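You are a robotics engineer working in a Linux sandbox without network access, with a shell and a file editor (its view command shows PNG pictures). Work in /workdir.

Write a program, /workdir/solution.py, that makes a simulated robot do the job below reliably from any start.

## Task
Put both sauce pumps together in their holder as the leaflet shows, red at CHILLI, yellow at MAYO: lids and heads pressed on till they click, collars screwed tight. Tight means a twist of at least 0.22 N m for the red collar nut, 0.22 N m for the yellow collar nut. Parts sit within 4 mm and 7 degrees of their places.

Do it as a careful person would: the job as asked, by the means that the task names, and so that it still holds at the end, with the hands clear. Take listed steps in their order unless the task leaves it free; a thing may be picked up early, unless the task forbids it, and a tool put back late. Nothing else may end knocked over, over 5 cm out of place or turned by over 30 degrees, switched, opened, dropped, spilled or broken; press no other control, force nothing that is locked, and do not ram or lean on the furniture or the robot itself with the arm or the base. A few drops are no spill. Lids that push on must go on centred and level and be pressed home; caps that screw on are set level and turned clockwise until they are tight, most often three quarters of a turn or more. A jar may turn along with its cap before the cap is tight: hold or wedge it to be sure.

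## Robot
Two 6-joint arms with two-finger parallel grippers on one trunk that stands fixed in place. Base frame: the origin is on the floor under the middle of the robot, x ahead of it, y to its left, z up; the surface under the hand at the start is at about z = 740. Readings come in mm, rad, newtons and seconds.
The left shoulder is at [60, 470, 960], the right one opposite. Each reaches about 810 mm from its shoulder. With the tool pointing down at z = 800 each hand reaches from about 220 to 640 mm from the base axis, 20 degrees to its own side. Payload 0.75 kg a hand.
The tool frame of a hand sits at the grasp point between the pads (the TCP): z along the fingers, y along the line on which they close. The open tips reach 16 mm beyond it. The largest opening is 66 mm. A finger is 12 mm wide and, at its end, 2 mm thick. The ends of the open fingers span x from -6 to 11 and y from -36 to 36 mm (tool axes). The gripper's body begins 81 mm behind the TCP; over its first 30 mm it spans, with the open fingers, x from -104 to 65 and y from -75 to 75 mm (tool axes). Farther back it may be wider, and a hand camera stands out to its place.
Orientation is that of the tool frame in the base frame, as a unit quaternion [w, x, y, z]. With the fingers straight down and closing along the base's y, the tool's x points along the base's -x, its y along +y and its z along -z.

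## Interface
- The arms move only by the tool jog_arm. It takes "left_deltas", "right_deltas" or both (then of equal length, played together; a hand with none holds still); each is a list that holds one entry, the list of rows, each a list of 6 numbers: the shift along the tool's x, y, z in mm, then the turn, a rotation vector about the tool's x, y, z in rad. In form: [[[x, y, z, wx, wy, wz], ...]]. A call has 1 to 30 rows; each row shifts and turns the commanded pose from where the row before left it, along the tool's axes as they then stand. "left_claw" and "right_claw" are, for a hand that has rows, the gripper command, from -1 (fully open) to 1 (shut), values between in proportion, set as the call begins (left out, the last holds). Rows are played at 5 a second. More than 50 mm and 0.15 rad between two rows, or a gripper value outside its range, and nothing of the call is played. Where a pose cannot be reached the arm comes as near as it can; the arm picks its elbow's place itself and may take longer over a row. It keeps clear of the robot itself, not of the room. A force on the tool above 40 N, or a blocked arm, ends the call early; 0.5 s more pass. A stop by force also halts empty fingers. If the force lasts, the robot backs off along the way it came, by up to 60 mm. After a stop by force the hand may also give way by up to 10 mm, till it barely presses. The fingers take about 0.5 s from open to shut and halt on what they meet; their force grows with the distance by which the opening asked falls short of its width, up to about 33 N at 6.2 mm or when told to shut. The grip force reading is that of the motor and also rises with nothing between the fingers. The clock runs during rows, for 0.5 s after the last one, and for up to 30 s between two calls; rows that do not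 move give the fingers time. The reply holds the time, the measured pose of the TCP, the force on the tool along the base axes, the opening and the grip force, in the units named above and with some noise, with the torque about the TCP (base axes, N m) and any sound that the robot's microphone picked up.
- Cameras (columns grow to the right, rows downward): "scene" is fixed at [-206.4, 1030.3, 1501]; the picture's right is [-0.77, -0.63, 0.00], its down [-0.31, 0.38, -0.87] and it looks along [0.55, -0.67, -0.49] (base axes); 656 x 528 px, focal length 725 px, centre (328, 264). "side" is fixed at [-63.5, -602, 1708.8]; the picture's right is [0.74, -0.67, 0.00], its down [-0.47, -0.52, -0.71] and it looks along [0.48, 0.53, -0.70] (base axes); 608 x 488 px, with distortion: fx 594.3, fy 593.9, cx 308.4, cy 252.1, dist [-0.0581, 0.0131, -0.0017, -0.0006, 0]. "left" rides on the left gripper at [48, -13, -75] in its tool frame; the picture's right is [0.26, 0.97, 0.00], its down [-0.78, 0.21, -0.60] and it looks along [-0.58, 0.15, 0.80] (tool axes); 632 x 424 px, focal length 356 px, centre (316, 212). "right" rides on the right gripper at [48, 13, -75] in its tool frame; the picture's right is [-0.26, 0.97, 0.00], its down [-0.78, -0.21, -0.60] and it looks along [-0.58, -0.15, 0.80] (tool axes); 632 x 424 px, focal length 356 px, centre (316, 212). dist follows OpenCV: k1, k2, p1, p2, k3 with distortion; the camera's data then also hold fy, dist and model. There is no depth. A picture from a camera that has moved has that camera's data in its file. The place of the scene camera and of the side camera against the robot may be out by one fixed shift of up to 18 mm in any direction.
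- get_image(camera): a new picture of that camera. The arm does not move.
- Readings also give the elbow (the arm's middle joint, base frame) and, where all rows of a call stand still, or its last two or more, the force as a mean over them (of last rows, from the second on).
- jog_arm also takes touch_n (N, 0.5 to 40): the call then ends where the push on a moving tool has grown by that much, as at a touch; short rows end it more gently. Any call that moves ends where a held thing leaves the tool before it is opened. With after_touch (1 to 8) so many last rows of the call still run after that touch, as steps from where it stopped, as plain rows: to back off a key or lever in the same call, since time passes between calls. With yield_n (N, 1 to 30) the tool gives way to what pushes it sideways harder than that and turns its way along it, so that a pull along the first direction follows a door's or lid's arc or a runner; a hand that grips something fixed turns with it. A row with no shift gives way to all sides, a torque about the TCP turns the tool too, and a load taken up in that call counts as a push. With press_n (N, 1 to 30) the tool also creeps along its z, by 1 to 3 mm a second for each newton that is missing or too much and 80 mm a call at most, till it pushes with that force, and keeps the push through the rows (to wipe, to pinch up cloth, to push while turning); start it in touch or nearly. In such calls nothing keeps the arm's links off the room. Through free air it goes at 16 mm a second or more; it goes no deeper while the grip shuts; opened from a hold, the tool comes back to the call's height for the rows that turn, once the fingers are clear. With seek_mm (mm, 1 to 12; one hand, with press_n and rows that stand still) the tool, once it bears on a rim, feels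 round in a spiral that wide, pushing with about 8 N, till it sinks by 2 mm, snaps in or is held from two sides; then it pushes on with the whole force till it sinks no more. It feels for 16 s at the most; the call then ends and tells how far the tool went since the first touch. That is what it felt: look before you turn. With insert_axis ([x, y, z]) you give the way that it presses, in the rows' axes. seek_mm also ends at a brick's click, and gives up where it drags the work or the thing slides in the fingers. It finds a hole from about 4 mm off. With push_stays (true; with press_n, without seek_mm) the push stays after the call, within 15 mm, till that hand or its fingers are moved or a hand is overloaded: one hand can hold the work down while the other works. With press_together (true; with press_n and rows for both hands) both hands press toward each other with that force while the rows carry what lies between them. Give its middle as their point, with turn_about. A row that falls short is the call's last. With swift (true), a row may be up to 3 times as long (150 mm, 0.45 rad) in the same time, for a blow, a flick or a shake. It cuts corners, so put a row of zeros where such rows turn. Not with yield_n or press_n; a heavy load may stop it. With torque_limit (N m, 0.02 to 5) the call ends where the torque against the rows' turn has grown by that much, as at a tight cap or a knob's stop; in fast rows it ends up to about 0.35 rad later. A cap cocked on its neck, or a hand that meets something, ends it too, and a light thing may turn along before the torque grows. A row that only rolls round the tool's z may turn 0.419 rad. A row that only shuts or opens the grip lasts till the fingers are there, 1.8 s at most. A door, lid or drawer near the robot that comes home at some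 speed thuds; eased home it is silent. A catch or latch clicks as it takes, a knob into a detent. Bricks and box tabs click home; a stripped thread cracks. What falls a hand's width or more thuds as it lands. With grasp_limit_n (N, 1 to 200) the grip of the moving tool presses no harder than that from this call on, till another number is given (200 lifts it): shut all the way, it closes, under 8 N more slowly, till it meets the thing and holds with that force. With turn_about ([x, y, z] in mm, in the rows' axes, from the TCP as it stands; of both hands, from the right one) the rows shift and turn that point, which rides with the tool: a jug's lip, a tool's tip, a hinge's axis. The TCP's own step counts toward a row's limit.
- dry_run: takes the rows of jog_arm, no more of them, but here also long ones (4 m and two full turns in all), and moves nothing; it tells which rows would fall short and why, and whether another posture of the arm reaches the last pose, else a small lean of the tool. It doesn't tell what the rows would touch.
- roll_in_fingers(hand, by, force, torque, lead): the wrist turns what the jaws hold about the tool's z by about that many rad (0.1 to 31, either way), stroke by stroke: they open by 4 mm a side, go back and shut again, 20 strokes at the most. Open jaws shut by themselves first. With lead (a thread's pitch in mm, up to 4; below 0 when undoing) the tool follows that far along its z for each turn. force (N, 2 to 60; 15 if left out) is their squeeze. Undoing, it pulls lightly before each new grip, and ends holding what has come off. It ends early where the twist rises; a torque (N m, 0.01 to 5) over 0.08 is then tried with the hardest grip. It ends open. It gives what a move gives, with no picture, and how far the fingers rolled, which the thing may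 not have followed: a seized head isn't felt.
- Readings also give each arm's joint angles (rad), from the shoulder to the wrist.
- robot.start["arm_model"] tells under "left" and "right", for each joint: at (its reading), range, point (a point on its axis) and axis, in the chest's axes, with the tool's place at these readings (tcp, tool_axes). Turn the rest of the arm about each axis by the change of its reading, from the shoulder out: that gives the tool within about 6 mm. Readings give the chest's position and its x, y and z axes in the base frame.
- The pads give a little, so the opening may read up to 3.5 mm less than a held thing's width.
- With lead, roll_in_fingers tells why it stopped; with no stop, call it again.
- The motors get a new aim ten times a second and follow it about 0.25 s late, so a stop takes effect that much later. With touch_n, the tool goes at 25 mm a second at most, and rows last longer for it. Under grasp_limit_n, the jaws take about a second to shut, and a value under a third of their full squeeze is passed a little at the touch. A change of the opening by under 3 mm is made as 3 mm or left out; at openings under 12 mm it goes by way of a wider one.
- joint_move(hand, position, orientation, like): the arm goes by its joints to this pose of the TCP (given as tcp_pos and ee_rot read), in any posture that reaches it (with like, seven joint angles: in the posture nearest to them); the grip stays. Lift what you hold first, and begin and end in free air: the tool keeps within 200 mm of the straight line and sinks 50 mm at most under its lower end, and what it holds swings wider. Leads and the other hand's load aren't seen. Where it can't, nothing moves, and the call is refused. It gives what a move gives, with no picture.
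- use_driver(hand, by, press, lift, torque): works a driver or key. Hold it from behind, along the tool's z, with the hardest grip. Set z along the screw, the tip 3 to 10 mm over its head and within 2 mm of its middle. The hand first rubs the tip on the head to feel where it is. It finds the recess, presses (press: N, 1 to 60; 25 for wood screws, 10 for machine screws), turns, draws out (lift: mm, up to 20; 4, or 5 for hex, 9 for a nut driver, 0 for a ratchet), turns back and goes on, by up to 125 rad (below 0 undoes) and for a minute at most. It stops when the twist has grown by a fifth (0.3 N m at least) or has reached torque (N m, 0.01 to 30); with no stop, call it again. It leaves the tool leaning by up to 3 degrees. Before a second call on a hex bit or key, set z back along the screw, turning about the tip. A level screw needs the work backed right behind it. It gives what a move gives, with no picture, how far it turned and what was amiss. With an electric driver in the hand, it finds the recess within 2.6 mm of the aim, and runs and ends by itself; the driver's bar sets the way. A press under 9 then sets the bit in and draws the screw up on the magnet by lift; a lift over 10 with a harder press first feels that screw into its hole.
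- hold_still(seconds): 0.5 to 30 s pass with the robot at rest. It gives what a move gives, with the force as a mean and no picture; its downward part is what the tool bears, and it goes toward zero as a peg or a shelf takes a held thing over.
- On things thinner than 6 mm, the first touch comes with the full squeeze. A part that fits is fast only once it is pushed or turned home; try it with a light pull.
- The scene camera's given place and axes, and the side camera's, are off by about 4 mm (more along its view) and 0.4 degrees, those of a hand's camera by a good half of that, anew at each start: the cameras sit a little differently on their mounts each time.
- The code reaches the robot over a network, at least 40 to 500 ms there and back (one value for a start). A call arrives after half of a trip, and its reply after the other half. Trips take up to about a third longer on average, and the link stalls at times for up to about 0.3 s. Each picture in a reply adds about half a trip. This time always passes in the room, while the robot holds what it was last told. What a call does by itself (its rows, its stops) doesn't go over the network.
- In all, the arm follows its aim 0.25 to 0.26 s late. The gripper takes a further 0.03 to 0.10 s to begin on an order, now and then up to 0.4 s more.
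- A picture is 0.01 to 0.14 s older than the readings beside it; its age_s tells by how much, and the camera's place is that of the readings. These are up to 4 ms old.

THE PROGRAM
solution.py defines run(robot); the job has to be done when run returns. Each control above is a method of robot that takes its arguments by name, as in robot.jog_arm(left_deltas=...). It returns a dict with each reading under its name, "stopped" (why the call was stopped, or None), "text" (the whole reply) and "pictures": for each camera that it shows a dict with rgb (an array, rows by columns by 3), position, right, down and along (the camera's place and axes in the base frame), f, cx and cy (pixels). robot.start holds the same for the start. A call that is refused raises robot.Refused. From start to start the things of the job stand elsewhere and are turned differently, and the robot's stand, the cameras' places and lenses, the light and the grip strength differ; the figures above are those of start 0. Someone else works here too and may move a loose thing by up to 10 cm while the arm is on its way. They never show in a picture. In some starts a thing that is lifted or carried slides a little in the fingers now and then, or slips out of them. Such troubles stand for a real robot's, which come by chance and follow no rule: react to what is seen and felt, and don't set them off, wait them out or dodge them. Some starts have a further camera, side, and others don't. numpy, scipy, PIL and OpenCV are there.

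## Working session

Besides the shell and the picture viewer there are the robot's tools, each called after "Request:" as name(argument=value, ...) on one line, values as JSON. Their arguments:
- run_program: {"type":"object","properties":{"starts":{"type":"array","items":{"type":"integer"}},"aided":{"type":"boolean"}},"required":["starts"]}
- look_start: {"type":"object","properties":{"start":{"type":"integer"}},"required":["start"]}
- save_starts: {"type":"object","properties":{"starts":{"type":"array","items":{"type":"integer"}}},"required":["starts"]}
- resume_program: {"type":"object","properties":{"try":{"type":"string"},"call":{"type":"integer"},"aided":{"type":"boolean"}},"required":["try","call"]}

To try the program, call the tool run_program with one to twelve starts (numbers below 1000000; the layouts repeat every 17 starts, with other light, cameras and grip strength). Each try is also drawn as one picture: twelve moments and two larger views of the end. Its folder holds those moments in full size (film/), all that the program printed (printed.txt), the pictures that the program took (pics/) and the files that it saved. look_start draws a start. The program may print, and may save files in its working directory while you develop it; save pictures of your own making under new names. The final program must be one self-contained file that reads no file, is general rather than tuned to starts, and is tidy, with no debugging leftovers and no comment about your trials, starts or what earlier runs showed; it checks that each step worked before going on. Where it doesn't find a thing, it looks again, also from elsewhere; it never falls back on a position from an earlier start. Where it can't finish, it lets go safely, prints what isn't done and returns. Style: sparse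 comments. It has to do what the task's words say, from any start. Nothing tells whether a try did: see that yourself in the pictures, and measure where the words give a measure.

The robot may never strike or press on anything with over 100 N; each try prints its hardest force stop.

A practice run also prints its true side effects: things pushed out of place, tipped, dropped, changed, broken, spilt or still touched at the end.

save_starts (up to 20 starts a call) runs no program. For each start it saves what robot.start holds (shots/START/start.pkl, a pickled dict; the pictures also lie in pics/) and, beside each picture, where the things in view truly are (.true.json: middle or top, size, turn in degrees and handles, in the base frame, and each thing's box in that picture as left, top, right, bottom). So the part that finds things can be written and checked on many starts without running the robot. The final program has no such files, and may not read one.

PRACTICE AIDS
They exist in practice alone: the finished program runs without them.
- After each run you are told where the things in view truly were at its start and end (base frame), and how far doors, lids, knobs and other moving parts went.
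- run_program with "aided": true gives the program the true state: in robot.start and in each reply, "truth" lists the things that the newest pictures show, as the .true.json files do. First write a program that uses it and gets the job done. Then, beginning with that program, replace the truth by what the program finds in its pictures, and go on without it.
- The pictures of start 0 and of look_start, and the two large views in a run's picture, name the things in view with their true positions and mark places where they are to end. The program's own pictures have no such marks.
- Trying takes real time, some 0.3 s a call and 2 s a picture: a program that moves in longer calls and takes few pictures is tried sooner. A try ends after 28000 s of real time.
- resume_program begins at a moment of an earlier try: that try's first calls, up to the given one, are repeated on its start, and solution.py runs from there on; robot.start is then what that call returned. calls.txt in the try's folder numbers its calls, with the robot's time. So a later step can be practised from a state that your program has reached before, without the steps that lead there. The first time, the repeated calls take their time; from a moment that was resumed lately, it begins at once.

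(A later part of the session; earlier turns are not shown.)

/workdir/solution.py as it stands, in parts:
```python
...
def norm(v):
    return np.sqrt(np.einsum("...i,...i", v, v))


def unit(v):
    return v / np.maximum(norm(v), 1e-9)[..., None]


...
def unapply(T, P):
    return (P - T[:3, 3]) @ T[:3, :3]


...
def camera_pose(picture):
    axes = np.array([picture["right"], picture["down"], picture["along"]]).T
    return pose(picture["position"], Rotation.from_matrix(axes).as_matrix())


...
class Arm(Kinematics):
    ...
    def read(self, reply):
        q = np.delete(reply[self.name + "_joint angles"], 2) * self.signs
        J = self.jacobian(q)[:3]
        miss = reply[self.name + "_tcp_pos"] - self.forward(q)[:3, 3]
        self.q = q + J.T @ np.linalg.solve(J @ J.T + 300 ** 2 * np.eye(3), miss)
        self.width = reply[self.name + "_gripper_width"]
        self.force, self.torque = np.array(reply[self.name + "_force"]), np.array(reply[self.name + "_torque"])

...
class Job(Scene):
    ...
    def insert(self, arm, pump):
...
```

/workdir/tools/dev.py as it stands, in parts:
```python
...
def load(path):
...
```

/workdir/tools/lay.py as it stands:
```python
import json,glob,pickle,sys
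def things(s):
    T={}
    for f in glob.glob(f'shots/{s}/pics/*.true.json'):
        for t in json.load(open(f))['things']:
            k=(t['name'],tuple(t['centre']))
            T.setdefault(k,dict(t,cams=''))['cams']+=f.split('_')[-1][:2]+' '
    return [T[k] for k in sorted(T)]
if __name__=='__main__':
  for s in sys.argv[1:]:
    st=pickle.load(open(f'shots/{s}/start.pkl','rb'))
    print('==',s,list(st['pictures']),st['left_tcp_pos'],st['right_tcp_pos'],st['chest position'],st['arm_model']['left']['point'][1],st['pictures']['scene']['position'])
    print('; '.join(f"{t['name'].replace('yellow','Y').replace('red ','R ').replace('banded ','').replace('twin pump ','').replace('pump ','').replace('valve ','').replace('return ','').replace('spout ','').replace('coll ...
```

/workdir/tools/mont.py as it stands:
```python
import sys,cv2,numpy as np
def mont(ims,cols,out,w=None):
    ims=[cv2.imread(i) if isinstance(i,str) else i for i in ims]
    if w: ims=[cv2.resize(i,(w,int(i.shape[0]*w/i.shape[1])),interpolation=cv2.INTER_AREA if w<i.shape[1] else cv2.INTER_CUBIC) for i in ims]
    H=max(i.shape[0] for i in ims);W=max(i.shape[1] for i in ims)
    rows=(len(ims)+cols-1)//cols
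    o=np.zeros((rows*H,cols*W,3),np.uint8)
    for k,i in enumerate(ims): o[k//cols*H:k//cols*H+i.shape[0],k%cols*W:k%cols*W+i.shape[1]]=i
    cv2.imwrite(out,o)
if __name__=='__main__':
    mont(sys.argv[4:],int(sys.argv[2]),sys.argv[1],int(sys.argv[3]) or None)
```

Request:
run_program(starts=[501,502,503,504,505,506,507,508,509,510,511,512])

```text
start 501: the program ran to its end; ended at 3199 s after 1950 calls; force stops 0; side effects: none; picture: runs/060_start501/film.png
truly, at the start (base frame, mm): twin pump holder middle [465.0, 78.0, 767.0], turned 116.0 degrees; red banded jar middle [711.0, 421.0, 803.0], turned -90.0 degrees; pump barrel middle [596.0, 457.0, 768.0], turned 154.0 degrees; valve ball middle [445.0, 244.0, 747.0], turned 92.0 degrees; return spring middle [616.0, 295.0, 772.0], turned -90.0 degrees; red plunger middle [616.0, -325.0, 786.0], turned -90.0 degrees; yellow banded jar middle [711.0, -269.0, 803.0], turned -90.0 degrees; pump barrel middle [560.0, -197.0, 762.0], turned 102.0 degrees; valve ball middle [552.0, -238.0, 755.0], turned 140.0 degrees; return spring middle [616.0, -395.0, 772.0], turned -90.0 degrees; yellow plunger middle [635.0, 337.0, 786.0], turned -103.0 degrees; red jar lid middle [711.0, -381.0, 762.0], turned -90.0 degrees; red collar nut middle [491.0, 442.0, 759.0], turned 87.0 degrees; red spout head middle [556.0, 345.0, 761.0], turned 154.0 degrees; yellow jar lid middle [711.0, 309.0, 762.0], turned -90.0 degrees; yellow collar nut middle [360.0, -251.0, 751.0], turned 23.0 degrees
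truly, at the end (base frame, mm): twin pump holder middle [465.0, 78.0, 767.0], turned 116.0 degrees; red banded jar middle [492.0, 26.0, 803.0], turned 23.0 degrees; pump barrel middle [440.0, 129.0, 823.0], turned -78.0 degrees; valve ball middle [440.0, 129.0, 829.0], turned 78.0 degrees; return spring middle [440.0, 129.0, 848.0], turned 62.0 degrees; red plunger middle [492.0, 26.0, 910.0], turned 145.0 degrees; yellow banded jar middle [441.0, 129.0, 803.0], turned 66.0 degrees; pump barrel middle [492.0, 26.0, 823.0], turned 51.0 degrees; return spring middle [491.0, 26.0, 848.0], turned 41.0 degrees; yellow plunger middle [441.0, 129.0, 910.0], turned 62.0 degrees; red jar lid middle [492.0, 26.0, 865.0], turned 64.0 degrees; red collar nut middle [492.0, 26.0, 881.0], turned 153.0 degrees; red spout head middle [510.0, 35.0, 950.0], turned 115.0 degrees; yellow jar lid middle [441.0, 129.0, 865.0], turned 127.0 degrees; yellow collar nut middle [441.0, 129.0, 881.0], turned -162.0 degrees; yellow spout head middle [458.0, 138.0, 950.0], turned 117.0 degrees
The red pump is assembled.
The yellow pump is assembled.

start 502: the program ran to its end; ended at 2859 s after 1956 calls; force stops 0; side effects: none; picture: runs/060_start502/film.png
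truly, at the start (base frame, mm): twin pump holder middle [543.0, -69.0, 767.0], turned -91.0 degrees; red banded jar middle [692.0, 395.0, 803.0], turned -87.0 degrees; pump barrel middle [597.0, 405.0, 812.0], turned -87.0 degrees; valve ball middle [465.0, 138.0, 747.0], turned -159.0 degrees; return spring middle [608.0, 239.0, 772.0], turned 89.0 degrees; red plunger middle [567.0, -447.0, 786.0], turned -29.0 degrees; yellow banded jar middle [711.0, -319.0, 803.0], turned -90.0 degrees; pump barrel middle [595.0, -279.0, 764.0], turned -27.0 degrees; valve ball middle [542.0, -342.0, 755.0], turned 16.0 degrees; return spring middle [619.0, -474.0, 772.0], turned -62.0 degrees; yellow plunger middle [564.0, 335.0, 786.0], turned -15.0 degrees; red jar lid middle [711.0, -431.0, 762.0], turned -90.0 degrees; red collar nut middle [481.0, 409.0, 759.0], turned 179.0 degrees; red spout head middle [454.0, 287.0, 761.0], turned -105.0 degrees; yellow jar lid middle [697.0, 283.0, 762.0], turned -87.0 degrees; yellow collar nut middle [299.0, -344.0, 751.0], turned 5.0 degrees
truly, at the end (base frame, mm): twin pump holder middle [543.0, -69.0, 767.0], turned -91.0 degrees; red banded jar middle [544.0, -12.0, 803.0], turned 169.0 degrees; pump barrel middle [544.0, -12.0, 823.0], turned -122.0 degrees; valve ball middle [544.0, -12.0, 829.0], turned 106.0 degrees; return spring middle [543.0, -12.0, 848.0], turned 5.0 degrees; red plunger middle [543.0, -12.0, 910.0], turned 94.0 degrees; yellow banded jar middle [543.0, -128.0, 803.0], turned -94.0 degrees; pump barrel middle [543.0, -128.0, 823.0], turned 34.0 degrees; valve ball middle [543.0, -128.0, 829.0], turned -50.0 degrees; return spring middle [543.0, -128.0, 848.0], turned -72.0 degrees; yellow plunger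 middle [544.0, -128.0, 910.0], turned -9.0 degrees; red jar lid middle [544.0, -12.0, 865.0], turned -71.0 degrees; red collar nut middle [544.0, -12.0, 881.0], turned -162.0 degrees; red spout head middle [524.0, -13.0, 949.0], turned -88.0 degrees; yellow jar lid middle [543.0, -128.0, 865.0], turned 156.0 degrees; yellow collar nut middle [543.0, -128.0, 881.0], turned -141.0 degrees
The red pump is assembled.
The yellow pump is assembled.

start 503: the program ran to its end; ended at 2574 s after 1726 calls; force stops 0; side effects: none; picture: runs/060_start503/film.png
truly, at the start (base frame, mm): twin pump holder middle [473.0, 57.0, 767.0], turned -113.0 degrees; red banded jar middle [711.0, 421.0, 803.0], turned -90.0 degrees; pump barrel middle [566.0, 394.0, 763.0], turned 150.0 degrees; valve ball middle [503.0, 228.0, 747.0], turned 118.0 degrees; return spring middle [624.0, 266.0, 772.0], turned 170.0 degrees; red plunger middle [648.0, -423.0, 786.0], turned 3.0 degrees; yellow banded jar middle [718.0, -275.0, 803.0], turned -92.0 degrees; pump barrel middle [542.0, -193.0, 755.0], turned 76.0 degrees; valve ball middle [594.0, -412.0, 755.0], turned 118.0 degrees; return spring middle [608.0, -426.0, 772.0], turned 141.0 degrees; yellow plunger middle [601.0, 307.0, 786.0], turned 90.0 degrees; red jar lid middle [732.0, -403.0, 763.0], turned 9.0 degrees; red collar nut middle [516.0, 433.0, 759.0], turned -90.0 degrees; red spout head middle [382.0, 259.0, 753.0], turned 10.0 degrees; yellow jar lid middle [711.0, 309.0, 762.0], turned -90.0 degrees; yellow collar nut middle [347.0, -298.0, 751.0], turned 108.0 degrees
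truly, at the end (base frame, mm): twin pump holder middle [473.0, 57.0, 767.0], turned -113.0 degrees; red banded jar middle [496.0, 109.0, 803.0], turned 94.0 degrees; pump barrel middle [496.0, 109.0, 823.0], turned -91.0 degrees; return spring middle [496.0, 110.0, 848.0], turned -9.0 degrees; red plunger middle [496.0, 109.0, 910.0], turned -162.0 degrees; yellow banded jar middle [452.0, 4.0, 803.0], turned 176.0 degrees; pump barrel middle [451.0, 5.0, 823.0], turned 163.0 degrees; valve ball middle [451.0, 5.0, 829.0], turned -108.0 degrees; return spring middle [451.0, 5.0, 848.0], turned 89.0 degrees; yellow plunger middle [451.0, 4.0, 910.0], turned -75.0 degrees; red jar lid middle [496.0, 109.0, 865.0], turned -93.0 degrees; red collar nut middle [496.0, 109.0, 881.0], turned 90.0 degrees; red spout head middle [478.0, 116.0, 949.0], turned -113.0 degrees; yellow jar lid middle [452.0, 4.0, 865.0], turned 175.0 degrees; yellow collar nut middle [452.0, 4.0, 881.0], turned 98.0 degrees; yellow spout head middle [433.0, 11.0, 950.0], turned -112.0 degrees
the yellow jar slipped out of the fingers; trying again
the ball is no longer where it was; trying again
the ball is no longer where it was; trying again
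the right hand has no room there; trying again
the right hand has no room there; trying again
The red pump is assembled.
The yellow pump is assembled.

start 504: the program ran to its end; ended at 2409 s after 1614 calls; force stops 0; side effects: none; picture: runs/060_start504/film.png
truly, at the start (base frame, mm): twin pump holder middle [456.0, 29.0, 767.0], turned -115.0 degrees; red banded jar middle [661.0, 371.0, 803.0], turned -90.0 degrees; pump barrel middle [566.0, 385.0, 812.0], turned -90.0 degrees; valve ball middle [382.0, 221.0, 747.0], turned 105.0 degrees; return spring middle [519.0, 219.0, 772.0], turned 135.0 degrees; red plunger middle [579.0, -406.0, 786.0], turned -90.0 degrees; yellow banded jar middle [661.0, -319.0, 803.0], turned -90.0 degrees; pump barrel middle [566.0, -305.0, 812.0], turned -90.0 degrees; valve ball middle [389.0, -397.0, 747.0], turned 16.0 degrees; return spring middle [535.0, -469.0, 772.0], turned -89.0 degrees; yellow plunger middle [527.0, 327.0, 786.0], turned 42.0 degrees; red jar lid middle [670.0, -425.0, 762.0], turned -88.0 degrees; red collar nut middle [466.0, 383.0, 759.0], turned -90.0 degrees; red spout head middle [340.0, 282.0, 753.0], turned -94.0 degrees; yellow jar lid middle [661.0, 259.0, 762.0], turned -90.0 degrees; yellow collar nut middle [497.0, -314.0, 759.0], turned 163.0 degrees
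truly, at the end (base frame, mm): twin pump holder middle [456.0, 29.0, 767.0], turned -115.0 degrees; red banded jar middle [482.0, 81.0, 803.0], turned 179.0 degrees; pump barrel middle [482.0, 82.0, 823.0], turned 178.0 degrees; valve ball middle [482.0, 82.0, 829.0], turned 96.0 degrees; return spring middle [482.0, 81.0, 848.0], turned -1.0 degrees; red plunger middle [482.0, 81.0, 910.0], turned -115.0 degrees; yellow banded jar middle [433.0, -22.0, 803.0], turned 166.0 degrees; pump barrel middle [432.0, -22.0, 823.0], turned 144.0 degrees; return spring middle [432.0, -21.0, 848.0], turned -141.0 degrees; yellow plunger middle [433.0, -22.0, 910.0], turned -99.0 degrees; red jar lid middle [482.0, 81.0, 865.0], turned 179.0 degrees; red collar nut middle [482.0, 81.0, 881.0], turned -166.0 degrees; red spout head middle [464.0, 90.0, 949.0], turned -115.0 degrees; yellow jar lid middle [433.0, -22.0, 865.0], turned 147.0 degrees; yellow collar nut middle [433.0, -22.0, 881.0], turned -44.0 degrees; yellow spout head middle [415.0, -14.0, 949.0], turned -115.0 degrees
the red lid slipped out of the fingers; trying again
The red pump is assembled.
The yellow pump is assembled.

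start 505: the program ran to its end; ended at 2803 s after 1766 calls; force stops 0; side effects: none; picture: runs/060_start505/film.png
truly, at the start (base frame, mm): twin pump holder middle [508.0, 21.0, 767.0], turned -85.0 degrees; red banded jar middle [661.0, 421.0, 803.0], turned -90.0 degrees; pump barrel middle [566.0, 435.0, 812.0], turned -90.0 degrees; valve ball middle [430.0, 422.0, 755.0], turned 97.0 degrees; return spring middle [587.0, 382.0, 772.0], turned 75.0 degrees; red plunger middle [540.0, -314.0, 786.0], turned -19.0 degrees; yellow banded jar middle [661.0, -269.0, 803.0], turned -90.0 degrees; pump barrel middle [566.0, -255.0, 812.0], turned -90.0 degrees; valve ball middle [487.0, -260.0, 755.0], turned 43.0 degrees; return spring middle [566.0, -395.0, 772.0], turned -90.0 degrees; yellow plunger middle [522.0, 382.0, 786.0], turned -55.0 degrees; red jar lid middle [661.0, -381.0, 762.0], turned -90.0 degrees; red collar nut middle [466.0, 433.0, 759.0], turned -90.0 degrees; red spout head middle [476.0, 294.0, 761.0], turned 163.0 degrees; yellow jar lid middle [661.0, 309.0, 762.0], turned -90.0 degrees; yellow collar nut middle [343.0, -286.0, 751.0], turned 124.0 degrees
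truly, at the end (base frame, mm): twin pump holder middle [509.0, 21.0, 767.0], turned -85.0 degrees; red banded jar middle [505.0, 78.0, 803.0], turned -63.0 degrees; pump barrel middle [506.0, 78.0, 823.0], turned -41.0 degrees; return spring middle [506.0, 79.0, 848.0], turned 91.0 degrees; red plunger middle [506.0, 78.0, 910.0], turned 34.0 degrees; yellow banded jar middle [514.0, -36.0, 803.0], turned 31.0 degrees; pump barrel middle [515.0, -36.0, 823.0], turned -25.0 degrees; valve ball middle [515.0, -36.0, 829.0], turned -112.0 degrees; return spring middle [515.0, -35.0, 848.0], turned 75.0 degrees; yellow plunger middle [515.0, -35.0, 910.0], turned 50.0 degrees; red jar lid middle [505.0, 78.0, 865.0], turned -34.0 degrees; red collar nut middle [505.0, 78.0, 881.0], turned 7.0 degrees; red spout head middle [486.0, 77.0, 949.0], turned -86.0 degrees; yellow jar lid middle [514.0, -36.0, 865.0], turned 7.0 degrees; yellow collar nut middle [514.0, -36.0, 881.0], turned 134.0 degrees; yellow spout head middle [495.0, -37.0, 950.0], turned -86.0 degrees
the left arm fell short; trying again
The red pump is assembled.
The yellow pump is assembled.

start 506: the program ran to its end; ended at 2279 s after 1538 calls; force stops 0; side effects: none; picture: runs/060_start506/film.png
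truly, at the start (base frame, mm): twin pump holder middle [514.0, -23.0, 767.0], turned -88.0 degrees; red banded jar middle [656.0, 462.0, 803.0], turned -91.0 degrees; pump barrel middle [594.0, 489.0, 766.0], turned 158.0 degrees; valve ball middle [497.0, 338.0, 755.0], turned 26.0 degrees; return spring middle [537.0, 308.0, 772.0], turned 83.0 degrees; red plunger middle [547.0, -351.0, 786.0], turned -17.0 degrees; yellow banded jar middle [661.0, -269.0, 803.0], turned -90.0 degrees; pump barrel middle [595.0, -252.0, 765.0], turned -35.0 degrees; valve ball middle [400.0, -318.0, 747.0], turned 133.0 degrees; return spring middle [547.0, -424.0, 772.0], turned 8.0 degrees; yellow plunger middle [560.0, 407.0, 786.0], turned -91.0 degrees; red jar lid middle [664.0, -396.0, 763.0], turned -64.0 degrees; red collar nut middle [498.0, 476.0, 759.0], turned -12.0 degrees; red spout head middle [493.0, 214.0, 753.0], turned -39.0 degrees; yellow jar lid middle [654.0, 350.0, 762.0], turned -91.0 degrees; yellow collar nut middle [483.0, -390.0, 759.0], turned 18.0 degrees
truly, at the end (base frame, mm): twin pump holder middle [514.0, -23.0, 767.0], turned -88.0 degrees; red banded jar middle [512.0, 34.0, 803.0], turned 102.0 degrees; pump barrel middle [513.0, 34.0, 823.0], turned -20.0 degrees; valve ball middle [513.0, 34.0, 829.0], turned -78.0 degrees; return spring middle [513.0, 34.0, 848.0], turned -101.0 degrees; red plunger middle [513.0, 34.0, 910.0], turned -24.0 degrees; yellow banded jar middle [517.0, -82.0, 803.0], turned -173.0 degrees; pump barrel middle [518.0, -82.0, 823.0], turned 126.0 degrees; valve ball middle [518.0, -82.0, 829.0], turned -59.0 degrees; return spring middle [519.0, -82.0, 848.0], turned -25.0 degrees; yellow plunger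 middle [518.0, -82.0, 910.0], turned 153.0 degrees; red jar lid middle [512.0, 34.0, 865.0], turned -174.0 degrees; red collar nut middle [512.0, 34.0, 881.0], turned 117.0 degrees; red spout head middle [493.0, 33.0, 949.0], turned -88.0 degrees; yellow jar lid middle [517.0, -82.0, 865.0], turned -169.0 degrees; yellow collar nut middle [517.0, -82.0, 881.0], turned -125.0 degrees
The red pump is assembled.
The yellow pump is assembled.

start 507: the program ran to its end; ended at 3244 s after 1824 calls; force stops 0; side effects: none; picture: runs/060_start507/film.png
truly, at the start (base frame, mm): twin pump holder middle [434.0, 42.0, 767.0], turned -5.0 degrees; red banded jar middle [651.0, 383.0, 803.0], turned -88.0 degrees; pump barrel middle [511.0, 293.0, 763.0], turned 87.0 degrees; valve ball middle [478.0, 247.0, 755.0], turned -108.0 degrees; return spring middle [518.0, 246.0, 772.0], turned -176.0 degrees; red plunger middle [566.0, -375.0, 786.0], turned -90.0 degrees; yellow banded jar middle [659.0, -307.0, 803.0], turned 11.0 degrees; pump barrel middle [537.0, -295.0, 764.0], turned -8.0 degrees; valve ball middle [404.0, -374.0, 747.0], turned 145.0 degrees; return spring middle [566.0, -445.0, 772.0], turned -90.0 degrees; yellow plunger middle [541.0, 358.0, 786.0], turned 164.0 degrees; red jar lid middle [661.0, -431.0, 762.0], turned -90.0 degrees; red collar nut middle [455.0, 387.0, 759.0], turned -88.0 degrees; red spout head middle [444.0, 183.0, 753.0], turned -105.0 degrees; yellow jar lid middle [656.0, 271.0, 762.0], turned -88.0 degrees; yellow collar nut middle [464.0, -331.0, 759.0], turned -127.0 degrees
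truly, at the end (base frame, mm): twin pump holder middle [434.0, 42.0, 767.0], turned -5.0 degrees; red banded jar middle [377.0, 45.0, 803.0], turned -18.0 degrees; pump barrel middle [377.0, 45.0, 823.0], turned 120.0 degrees; valve ball middle [377.0, 45.0, 829.0], turned -65.0 degrees; return spring middle [377.0, 45.0, 848.0], turned -112.0 degrees; red plunger middle [377.0, 45.0, 910.0], turned 130.0 degrees; yellow banded jar middle [492.0, 38.0, 803.0], turned -3.0 degrees; pump barrel middle [493.0, 38.0, 823.0], turned 94.0 degrees; valve ball middle [493.0, 38.0, 829.0], turned -8.0 degrees; return spring middle [494.0, 39.0, 848.0], turned -167.0 degrees; yellow plunger middle [493.0, 38.0, 910.0], turned 126.0 degrees; red jar lid middle [377.0, 45.0, 865.0], turned 8.0 degrees; red collar nut middle [377.0, 45.0, 881.0], turned -99.0 degrees; red spout head middle [376.0, 26.0, 950.0], turned -5.0 degrees; yellow jar lid middle [492.0, 38.0, 865.0], turned -163.0 degrees; yellow collar nut middle [492.0, 38.0, 881.0], turned -99.0 degrees
the red nut is no longer where it was; trying again
The red pump is assembled.
The yellow pump is assembled.

start 508: the program ran to its end; ended at 2749 s after 1622 calls; force stops 0; side effects: none; picture: runs/060_start508/film.png
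truly, at the start (base frame, mm): twin pump holder middle [486.0, 32.0, 767.0], turned -93.0 degrees; red banded jar middle [661.0, 471.0, 803.0], turned -90.0 degrees; pump barrel middle [566.0, 485.0, 812.0], turned -90.0 degrees; valve ball middle [383.0, 457.0, 747.0], turned 67.0 degrees; return spring middle [760.0, 522.0, 750.0], turned 94.0 degrees; red plunger middle [552.0, -242.0, 786.0], turned 72.0 degrees; yellow banded jar middle [661.0, -219.0, 803.0], turned -90.0 degrees; pump barrel middle [593.0, -167.0, 774.0], turned 175.0 degrees; valve ball middle [387.0, -203.0, 747.0], turned -3.0 degrees; return spring middle [540.0, -325.0, 772.0], turned 83.0 degrees; yellow plunger middle [527.0, 431.0, 786.0], turned -87.0 degrees; red jar lid middle [661.0, -331.0, 762.0], turned -90.0 degrees; red collar nut middle [466.0, 483.0, 759.0], turned -90.0 degrees; red spout head middle [497.0, 262.0, 753.0], turned 66.0 degrees; yellow jar lid middle [661.0, 359.0, 762.0], turned -90.0 degrees; yellow collar nut middle [370.0, -273.0, 751.0], turned 76.0 degrees
truly, at the end (base frame, mm): twin pump holder middle [486.0, 32.0, 767.0], turned -93.0 degrees; red banded jar middle [490.0, 89.0, 803.0], turned 128.0 degrees; pump barrel middle [490.0, 89.0, 823.0], turned 147.0 degrees; valve ball middle [490.0, 89.0, 829.0], turned -60.0 degrees; return spring middle [490.0, 89.0, 848.0], turned 32.0 degrees; red plunger middle [490.0, 89.0, 910.0], turned -90.0 degrees; yellow banded jar middle [483.0, -24.0, 803.0], turned 159.0 degrees; pump barrel middle [483.0, -24.0, 823.0], turned 31.0 degrees; return spring middle [482.0, -24.0, 848.0], turned 18.0 degrees; yellow plunger middle [483.0, -24.0, 910.0], turned 164.0 degrees; red jar lid middle [490.0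, 89.0, 865.0], turned 149.0 degrees; red collar nut middle [490.0, 89.0, 881.0], turned -175.0 degrees; red spout head middle [471.0, 90.0, 949.0], turned -93.0 degrees; yellow jar lid middle [483.0, -24.0, 865.0], turned 141.0 degrees; yellow collar nut middle [483.0, -24.0, 881.0], turned -136.0 degrees; yellow spout head middle [463.0, -23.0, 949.0], turned -94.0 degrees
the right hand has no room there; trying again
the right hand has no room there; trying again
The red pump is assembled.
The yellow pump is assembled.

start 509: the program ran to its end; ended at 3537 s after 2054 calls; force stops 0; side effects: none; picture: runs/060_start509/film.png
truly, at the start (base frame, mm): twin pump holder middle [517.0, 0.0, 767.0], turned 113.0 degrees; red banded jar middle [708.0, 435.0, 803.0], turned -91.0 degrees; pump barrel middle [613.0, 450.0, 812.0], turned -91.0 degrees; valve ball middle [426.0, 328.0, 747.0], turned 9.0 degrees; return spring middle [614.0, 333.0, 772.0], turned 104.0 degrees; red plunger middle [570.0, -414.0, 786.0], turned 35.0 degrees; yellow banded jar middle [684.0, -264.0, 803.0], turned -79.0 degrees; pump barrel middle [586.0, -291.0, 763.0], turned 4.0 degrees; valve ball middle [478.0, -269.0, 755.0], turned 27.0 degrees; return spring middle [637.0, -358.0, 772.0], turned -47.0 degrees; yellow plunger middle [568.0, 365.0, 786.0], turned -136.0 degrees; red jar lid middle [711.0, -381.0, 762.0], turned -90.0 degrees; red collar nut middle [513.0, 449.0, 759.0], turned -91.0 degrees; red spout head middle [510.0, 296.0, 762.0], turned 2.0 degrees; yellow jar lid middle [707.0, 323.0, 762.0], turned -91.0 degrees; yellow collar nut middle [300.0, -232.0, 751.0], turned -133.0 degrees
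truly, at the end (base frame, mm): twin pump holder middle [517.0, 0.0, 767.0], turned 113.0 degrees; red banded jar middle [540.0, -55.0, 803.0], turned 158.0 degrees; pump barrel middle [493.0, 53.0, 823.0], turned -122.0 degrees; valve ball middle [493.0, 53.0, 829.0], turned 83.0 degrees; return spring middle [493.0, 53.0, 848.0], turned 41.0 degrees; red plunger middle [541.0, -55.0, 910.0], turned -92.0 degrees; yellow banded jar middle [493.0, 53.0, 803.0], turned -76.0 degrees; pump barrel middle [540.0, -56.0, 823.0], turned 24.0 degrees; valve ball middle [540.0, -56.0, 829.0], turned 135.0 degrees; return spring middle [540.0, -56.0, 848.0], turned -135.0 degrees; yellow plunger middle [494.0, 53.0, 910.0], turned 126.0 degrees; red jar lid middle [540.0, -55.0, 865.0], turned 170.0 degrees; red collar nut middle [540.0, -55.0, 881.0], turned 146.0 degrees; red spout head middle [558.0, -47.0, 950.0], turned 114.0 degrees; yellow jar lid middle [493.0, 53.0, 865.0], turned -137.0 degrees; yellow collar nut middle [493.0, 53.0, 881.0], turned -78.0 degrees
the yellow lid slipped out of the fingers; trying again
the right hand has no room there; trying again
the right hand has no room there; trying again
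the right hand has no room there; trying again
the right hand has no room there; trying again
the red nut is no longer where it was; trying again
The red pump is assembled.
The yellow pump is assembled.

start 510: the program ran to its end; ended at 3157 s after 2185 calls; force stops 0; side effects: none; picture: runs/060_start510/film.png
truly, at the start (base frame, mm): twin pump holder middle [480.0, 108.0, 767.0], turned 151.0 degrees; red banded jar middle [717.0, 480.0, 803.0], turned 92.0 degrees; pump barrel middle [616.0, 485.0, 812.0], turned -90.0 degrees; valve ball middle [440.0, 281.0, 747.0], turned 23.0 degrees; return spring middle [609.0, 365.0, 772.0], turned 12.0 degrees; red plunger middle [624.0, -144.0, 778.0], turned 7.0 degrees; yellow banded jar middle [711.0, -219.0, 803.0], turned -90.0 degrees; pump barrel middle [625.0, -251.0, 769.0], turned -33.0 degrees; valve ball middle [488.0, -230.0, 755.0], turned 167.0 degrees; return spring middle [584.0, -372.0, 772.0], turned 57.0 degrees; yellow plunger middle [616.0, 415.0, 786.0], turned -90.0 degrees; red jar lid middle [711.0, -331.0, 762.0], turned -90.0 degrees; red collar nut middle [516.0, 483.0, 759.0], turned -90.0 degrees; red spout head middle [340.0, 312.0, 753.0], turned -114.0 degrees; yellow jar lid middle [711.0, 359.0, 762.0], turned -90.0 degrees; yellow collar nut middle [336.0, -182.0, 751.0], turned -171.0 degrees
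truly, at the end (base frame, mm): twin pump holder middle [480.0, 108.0, 767.0], turned 150.0 degrees; red banded jar middle [530.0, 81.0, 803.0], turned -167.0 degrees; pump barrel middle [432.0, 137.0, 823.0], turned -127.0 degrees; return spring middle [433.0, 137.0, 848.0], turned -10.0 degrees; red plunger middle [531.0, 81.0, 910.0], turned -25.0 degrees; yellow banded jar middle [432.0, 137.0, 803.0], turned -60.0 degrees; pump barrel middle [530.0, 81.0, 823.0], turned -73.0 degrees; valve ball middle [530.0, 81.0, 829.0], turned 35.0 degrees; return spring middle [531.0, 81.0, 848.0], turned 176.0 degrees; yellow plunger middle [433.0, 137.0, 910.0], turned -116.0 degrees; red jar lid middle [530.0, 81.0, 865.0], turned 36.0 degrees; red collar nut middle [530.0, 81.0, 881.0], turned 40.0 degrees; red spout head middle [541.0, 98.0, 950.0], turned 150.0 degrees; yellow jar lid middle [432.0, 137.0, 865.0], turned -113.0 degrees; yellow collar nut middle [432.0, 137.0, 881.0], turned 167.0 degrees; yellow spout head middle [442.0, 154.0, 950.0], turned 150.0 degrees
the barrel is no longer where it was; trying again
the left arm does not get to its goal; trying again
The red pump is assembled.
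The yellow pump is assembled.

start 511: the program ran to its end; ended at 2638 s after 1722 calls; force stops 0; side effects: none; picture: runs/060_start511/film.png
truly, at the start (base frame, mm): twin pump holder middle [502.0, -10.0, 767.0], turned 89.0 degrees; red banded jar middle [661.0, 421.0, 803.0], turned -90.0 degrees; pump barrel middle [567.0, 460.0, 765.0], turned 117.0 degrees; valve ball middle [385.0, 311.0, 747.0], turned -54.0 degrees; return spring middle [566.0, 295.0, 772.0], turned -90.0 degrees; red plunger middle [540.0, -334.0, 786.0], turned 64.0 degrees; yellow banded jar middle [661.0, -269.0, 803.0], turned -90.0 degrees; pump barrel middle [566.0, -255.0, 812.0], turned -90.0 degrees; valve ball middle [404.0, -298.0, 747.0], turned 128.0 degrees; return spring middle [538.0, -385.0, 772.0], turned -145.0 degrees; yellow plunger middle [511.0, 372.0, 786.0], turned -62.0 degrees; red jar lid middle [678.0, -384.0, 763.0], turned -109.0 degrees; red collar nut middle [466.0, 433.0, 759.0], turned -90.0 degrees; red spout head middle [378.0, 234.0, 753.0], turned -84.0 degrees; yellow jar lid middle [652.0, 314.0, 762.0], turned 100.0 degrees; yellow collar nut middle [492.0, -252.0, 759.0], turned 65.0 degrees
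truly, at the end (base frame, mm): twin pump holder middle [502.0, -10.0, 767.0], turned 89.0 degrees; red banded jar middle [502.0, -68.0, 803.0], turned -178.0 degrees; pump barrel middle [501.0, 48.0, 823.0], turned -57.0 degrees; valve ball middle [501.0, 48.0, 829.0], turned 69.0 degrees; return spring middle [501.0, 48.0, 848.0], turned 48.0 degrees; red plunger middle [502.0, -69.0, 910.0], turned -5.0 degrees; yellow banded jar middle [501.0, 47.0, 803.0], turned 124.0 degrees; pump barrel middle [501.0, -69.0, 823.0], turned 131.0 degrees; valve ball middle [501.0, -69.0, 829.0], turned -43.0 degrees; return spring middle [501.0, -70.0, 848.0], turned 95.0 degrees; yellow plunger middle [501.0, 47.0, 910.0], turned 163.0 degrees; red jar lid middle [502.0, -68.0, 865.0], turned 141.0 degrees; red collar nut middle [502.0, -68.0, 881.0], turned 132.0 degrees; red spout head middle [521.0, -69.0, 950.0], turned 90.0 degrees; yellow jar lid middle [501.0, 47.0, 865.0], turned -96.0 degrees; yellow collar nut middle [501.0, 47.0, 881.0], turned -168.0 degrees
The red pump is assembled.
The yellow pump is assembled.

start 512: the program ran to its end; ended at 2667 s after 1797 calls; force stops 0; side effects: none; picture: runs/060_start512/film.png
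truly, at the start (base frame, mm): twin pump holder middle [481.0, 97.0, 767.0], turned -30.0 degrees; red banded jar middle [711.0, 421.0, 803.0], turned -90.0 degrees; pump barrel middle [642.0, 515.0, 761.0], turned 45.0 degrees; valve ball middle [418.0, 303.0, 747.0], turned -149.0 degrees; return spring middle [566.0, 286.0, 772.0], turned -12.0 degrees; red plunger middle [585.0, -427.0, 786.0], turned 107.0 degrees; yellow banded jar middle [738.0, -288.0, 803.0], turned -93.0 degrees; pump barrel middle [644.0, -269.0, 812.0], turned -93.0 degrees; valve ball middle [480.0, -312.0, 747.0], turned -23.0 degrees; return spring middle [637.0, -435.0, 772.0], turned -48.0 degrees; yellow plunger middle [586.0, 352.0, 786.0], turned -145.0 degrees; red jar lid middle [732.0, -400.0, 762.0], turned -93.0 degrees; red collar nut middle [539.0, 436.0, 759.0], turned -166.0 degrees; red spout head middle [509.0, 298.0, 761.0], turned 176.0 degrees; yellow jar lid middle [711.0, 309.0, 762.0], turned -90.0 degrees; yellow collar nut middle [409.0, -263.0, 751.0], turned -36.0 degrees
truly, at the end (base frame, mm): twin pump holder middle [481.0, 97.0, 767.0], turned -30.0 degrees; red banded jar middle [433.0, 127.0, 803.0], turned 93.0 degrees; pump barrel middle [434.0, 127.0, 823.0], turned -29.0 degrees; valve ball middle [434.0, 127.0, 829.0], turned -4.0 degrees; return spring middle [434.0, 127.0, 848.0], turned 151.0 degrees; red plunger middle [434.0, 127.0, 910.0], turned -72.0 degrees; yellow banded jar middle [533.0, 68.0, 803.0], turned -119.0 degrees; pump barrel middle [533.0, 69.0, 823.0], turned -147.0 degrees; return spring middle [533.0, 68.0, 848.0], turned -106.0 degrees; yellow plunger middle [533.0, 68.0, 910.0], turned 144.0 degrees; red jar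 lid middle [433.0, 127.0, 865.0], turned 151.0 degrees; red collar nut middle [433.0, 127.0, 881.0], turned -12.0 degrees; red spout head middle [424.0, 110.0, 950.0], turned -31.0 degrees; yellow jar lid middle [533.0, 68.0, 865.0], turned -164.0 degrees; yellow collar nut middle [533.0, 68.0, 881.0], turned -19.0 degrees; yellow spout head middle [523.0, 52.0, 951.0], turned -30.0 degrees
the barrel is no longer where it was; trying again
The red pump is assembled.
The yellow pump is assembled.
```

```bash
cd /workdir; cmp solution.py runs/060_start501/solution.py && echo same; cat > /tmp/endchk.py <<'E'
import sys,json; sys.path.insert(0,'tools')
from dev import *
def pics(s):
    for f in sorted(glob.glob(f'runs/060_start{s}/pics/*t.png'),key=lambda f:int(f.split('/')[-1].split('_')[0])):
        p=json.load(open(f[:-3]+'json'));yield f,camera_pose(p),p
def proj(T,p,P):
    l=unapply(T,np.array(P,float));return p['f']*l[...,:2]/np.maximum(l[...,2:],1)+[p['cx'],p['cy']]
def cut(f,uv,half,n,text):
    s=n/2/half;M=np.array([[s,0,n/2-s*uv[0]],[0,s,n/2-s*uv[1]]])
    o=cv2.warpAffine((255*(cv2.imread(f)/255)**.6).astype(np.uint8),M,(n,n),flags=cv2.INTER_CUBIC);cv2.putText(o,text,(3,16),0,.55,(255,0,0),2);return o
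heads={502:(543,-128),506:(517,-82),507:(492,38),509:(493,53),511:(501,47)}
balls={501:(492,26),503:(496,109),504:(432,-22),505:(506,78),508:(483,-24),510:(432,137),512:(533,69)}
top=[];low=[]
for s,xy in heads.items():
    P=np.r_[xy,955];f,T,p=[x for x in pics(s) if unit(x[1][:3,3]-P)[2]>.85][-1]
    top.append(cut(f,proj(T,p,P),190,308,str(s)))
for s,xy in balls.items():
    P=np.r_[xy,885];f,T,p=[x for x in pics(s) if unit(x[1][:3,3]-P)[2]>.97 and 110<norm(x[1][:3,3]-P)<220 and norm(proj(x[1],x[2],P)-[316,150])<45][0]
    low.append(cut(f,proj(T,p,P),70,220,f"{s} {f.split('/')[-1][:-4]}"))
cv2.imwrite('view/ends.png',np.vstack([np.hstack(top),np.hstack(low)]))
E
python3 /tmp/endchk.py
```

```text
same
```

View /workdir/view/ends.png

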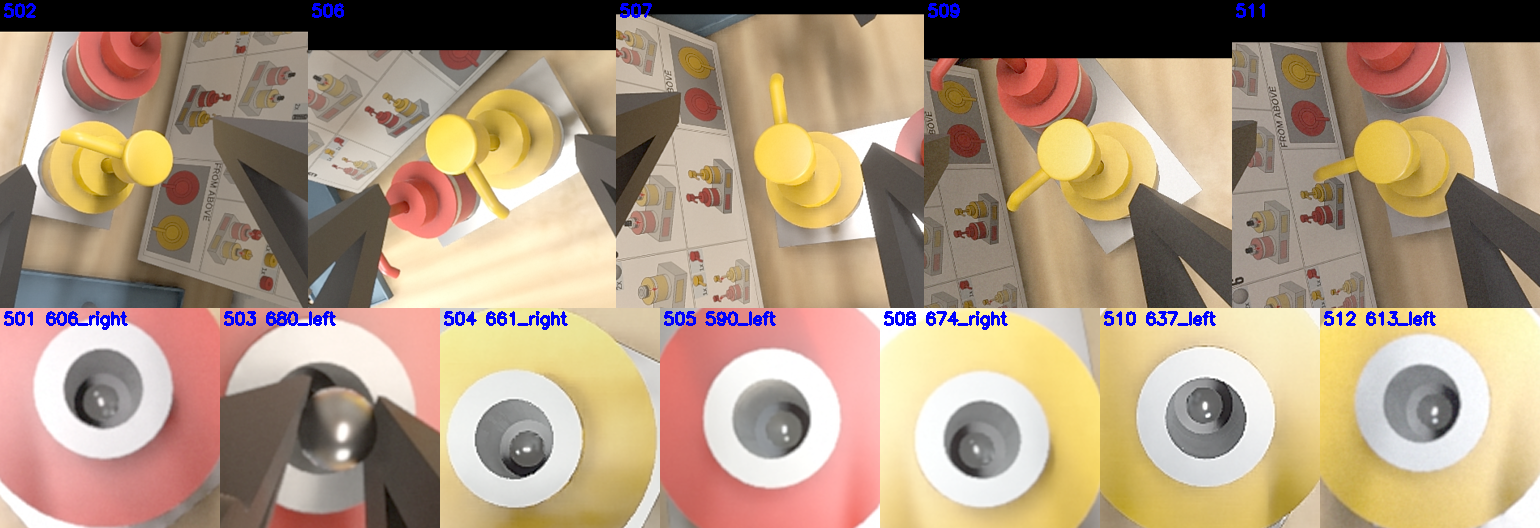

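View /workdir/runs/060_start509/film.png

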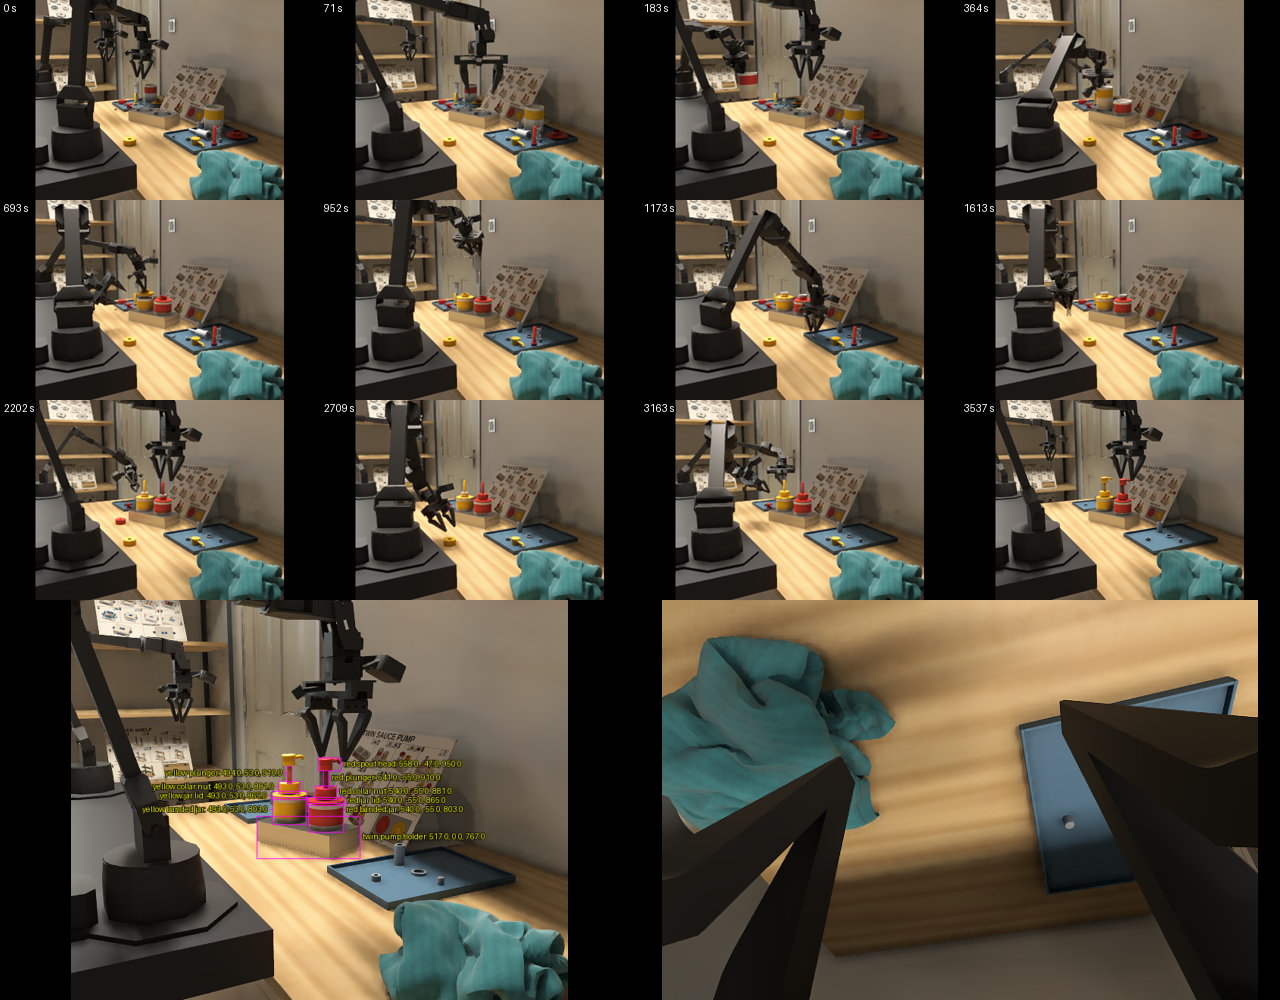

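```bash
cd /workdir; python3 - <<'E'
s=open('/tmp/endchk.py').read().split('heads=')[0]
exec(s)
P=np.r_[496,109,885]
L=[x for x in pics(503) if unit(x[1][:3,3]-P)[2]>.97 and 110<norm(x[1][:3,3]-P)<300 and norm(proj(x[1],x[2],P)-[316,150])<60][:5]
cv2.imwrite('view/ends.png',np.hstack([cut(f,proj(T,p,P),70,220,f.split('/')[-1][:-4]) for f,T,p in L]))
E
cmp solution.py final_v2.py && echo final
```

```text
final
```

View /workdir/view/ends.png

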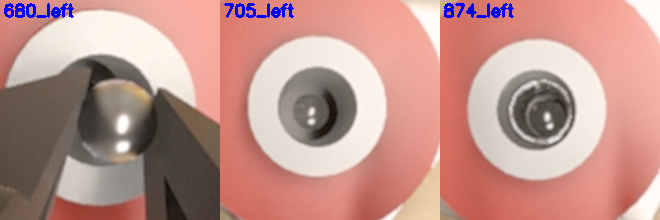

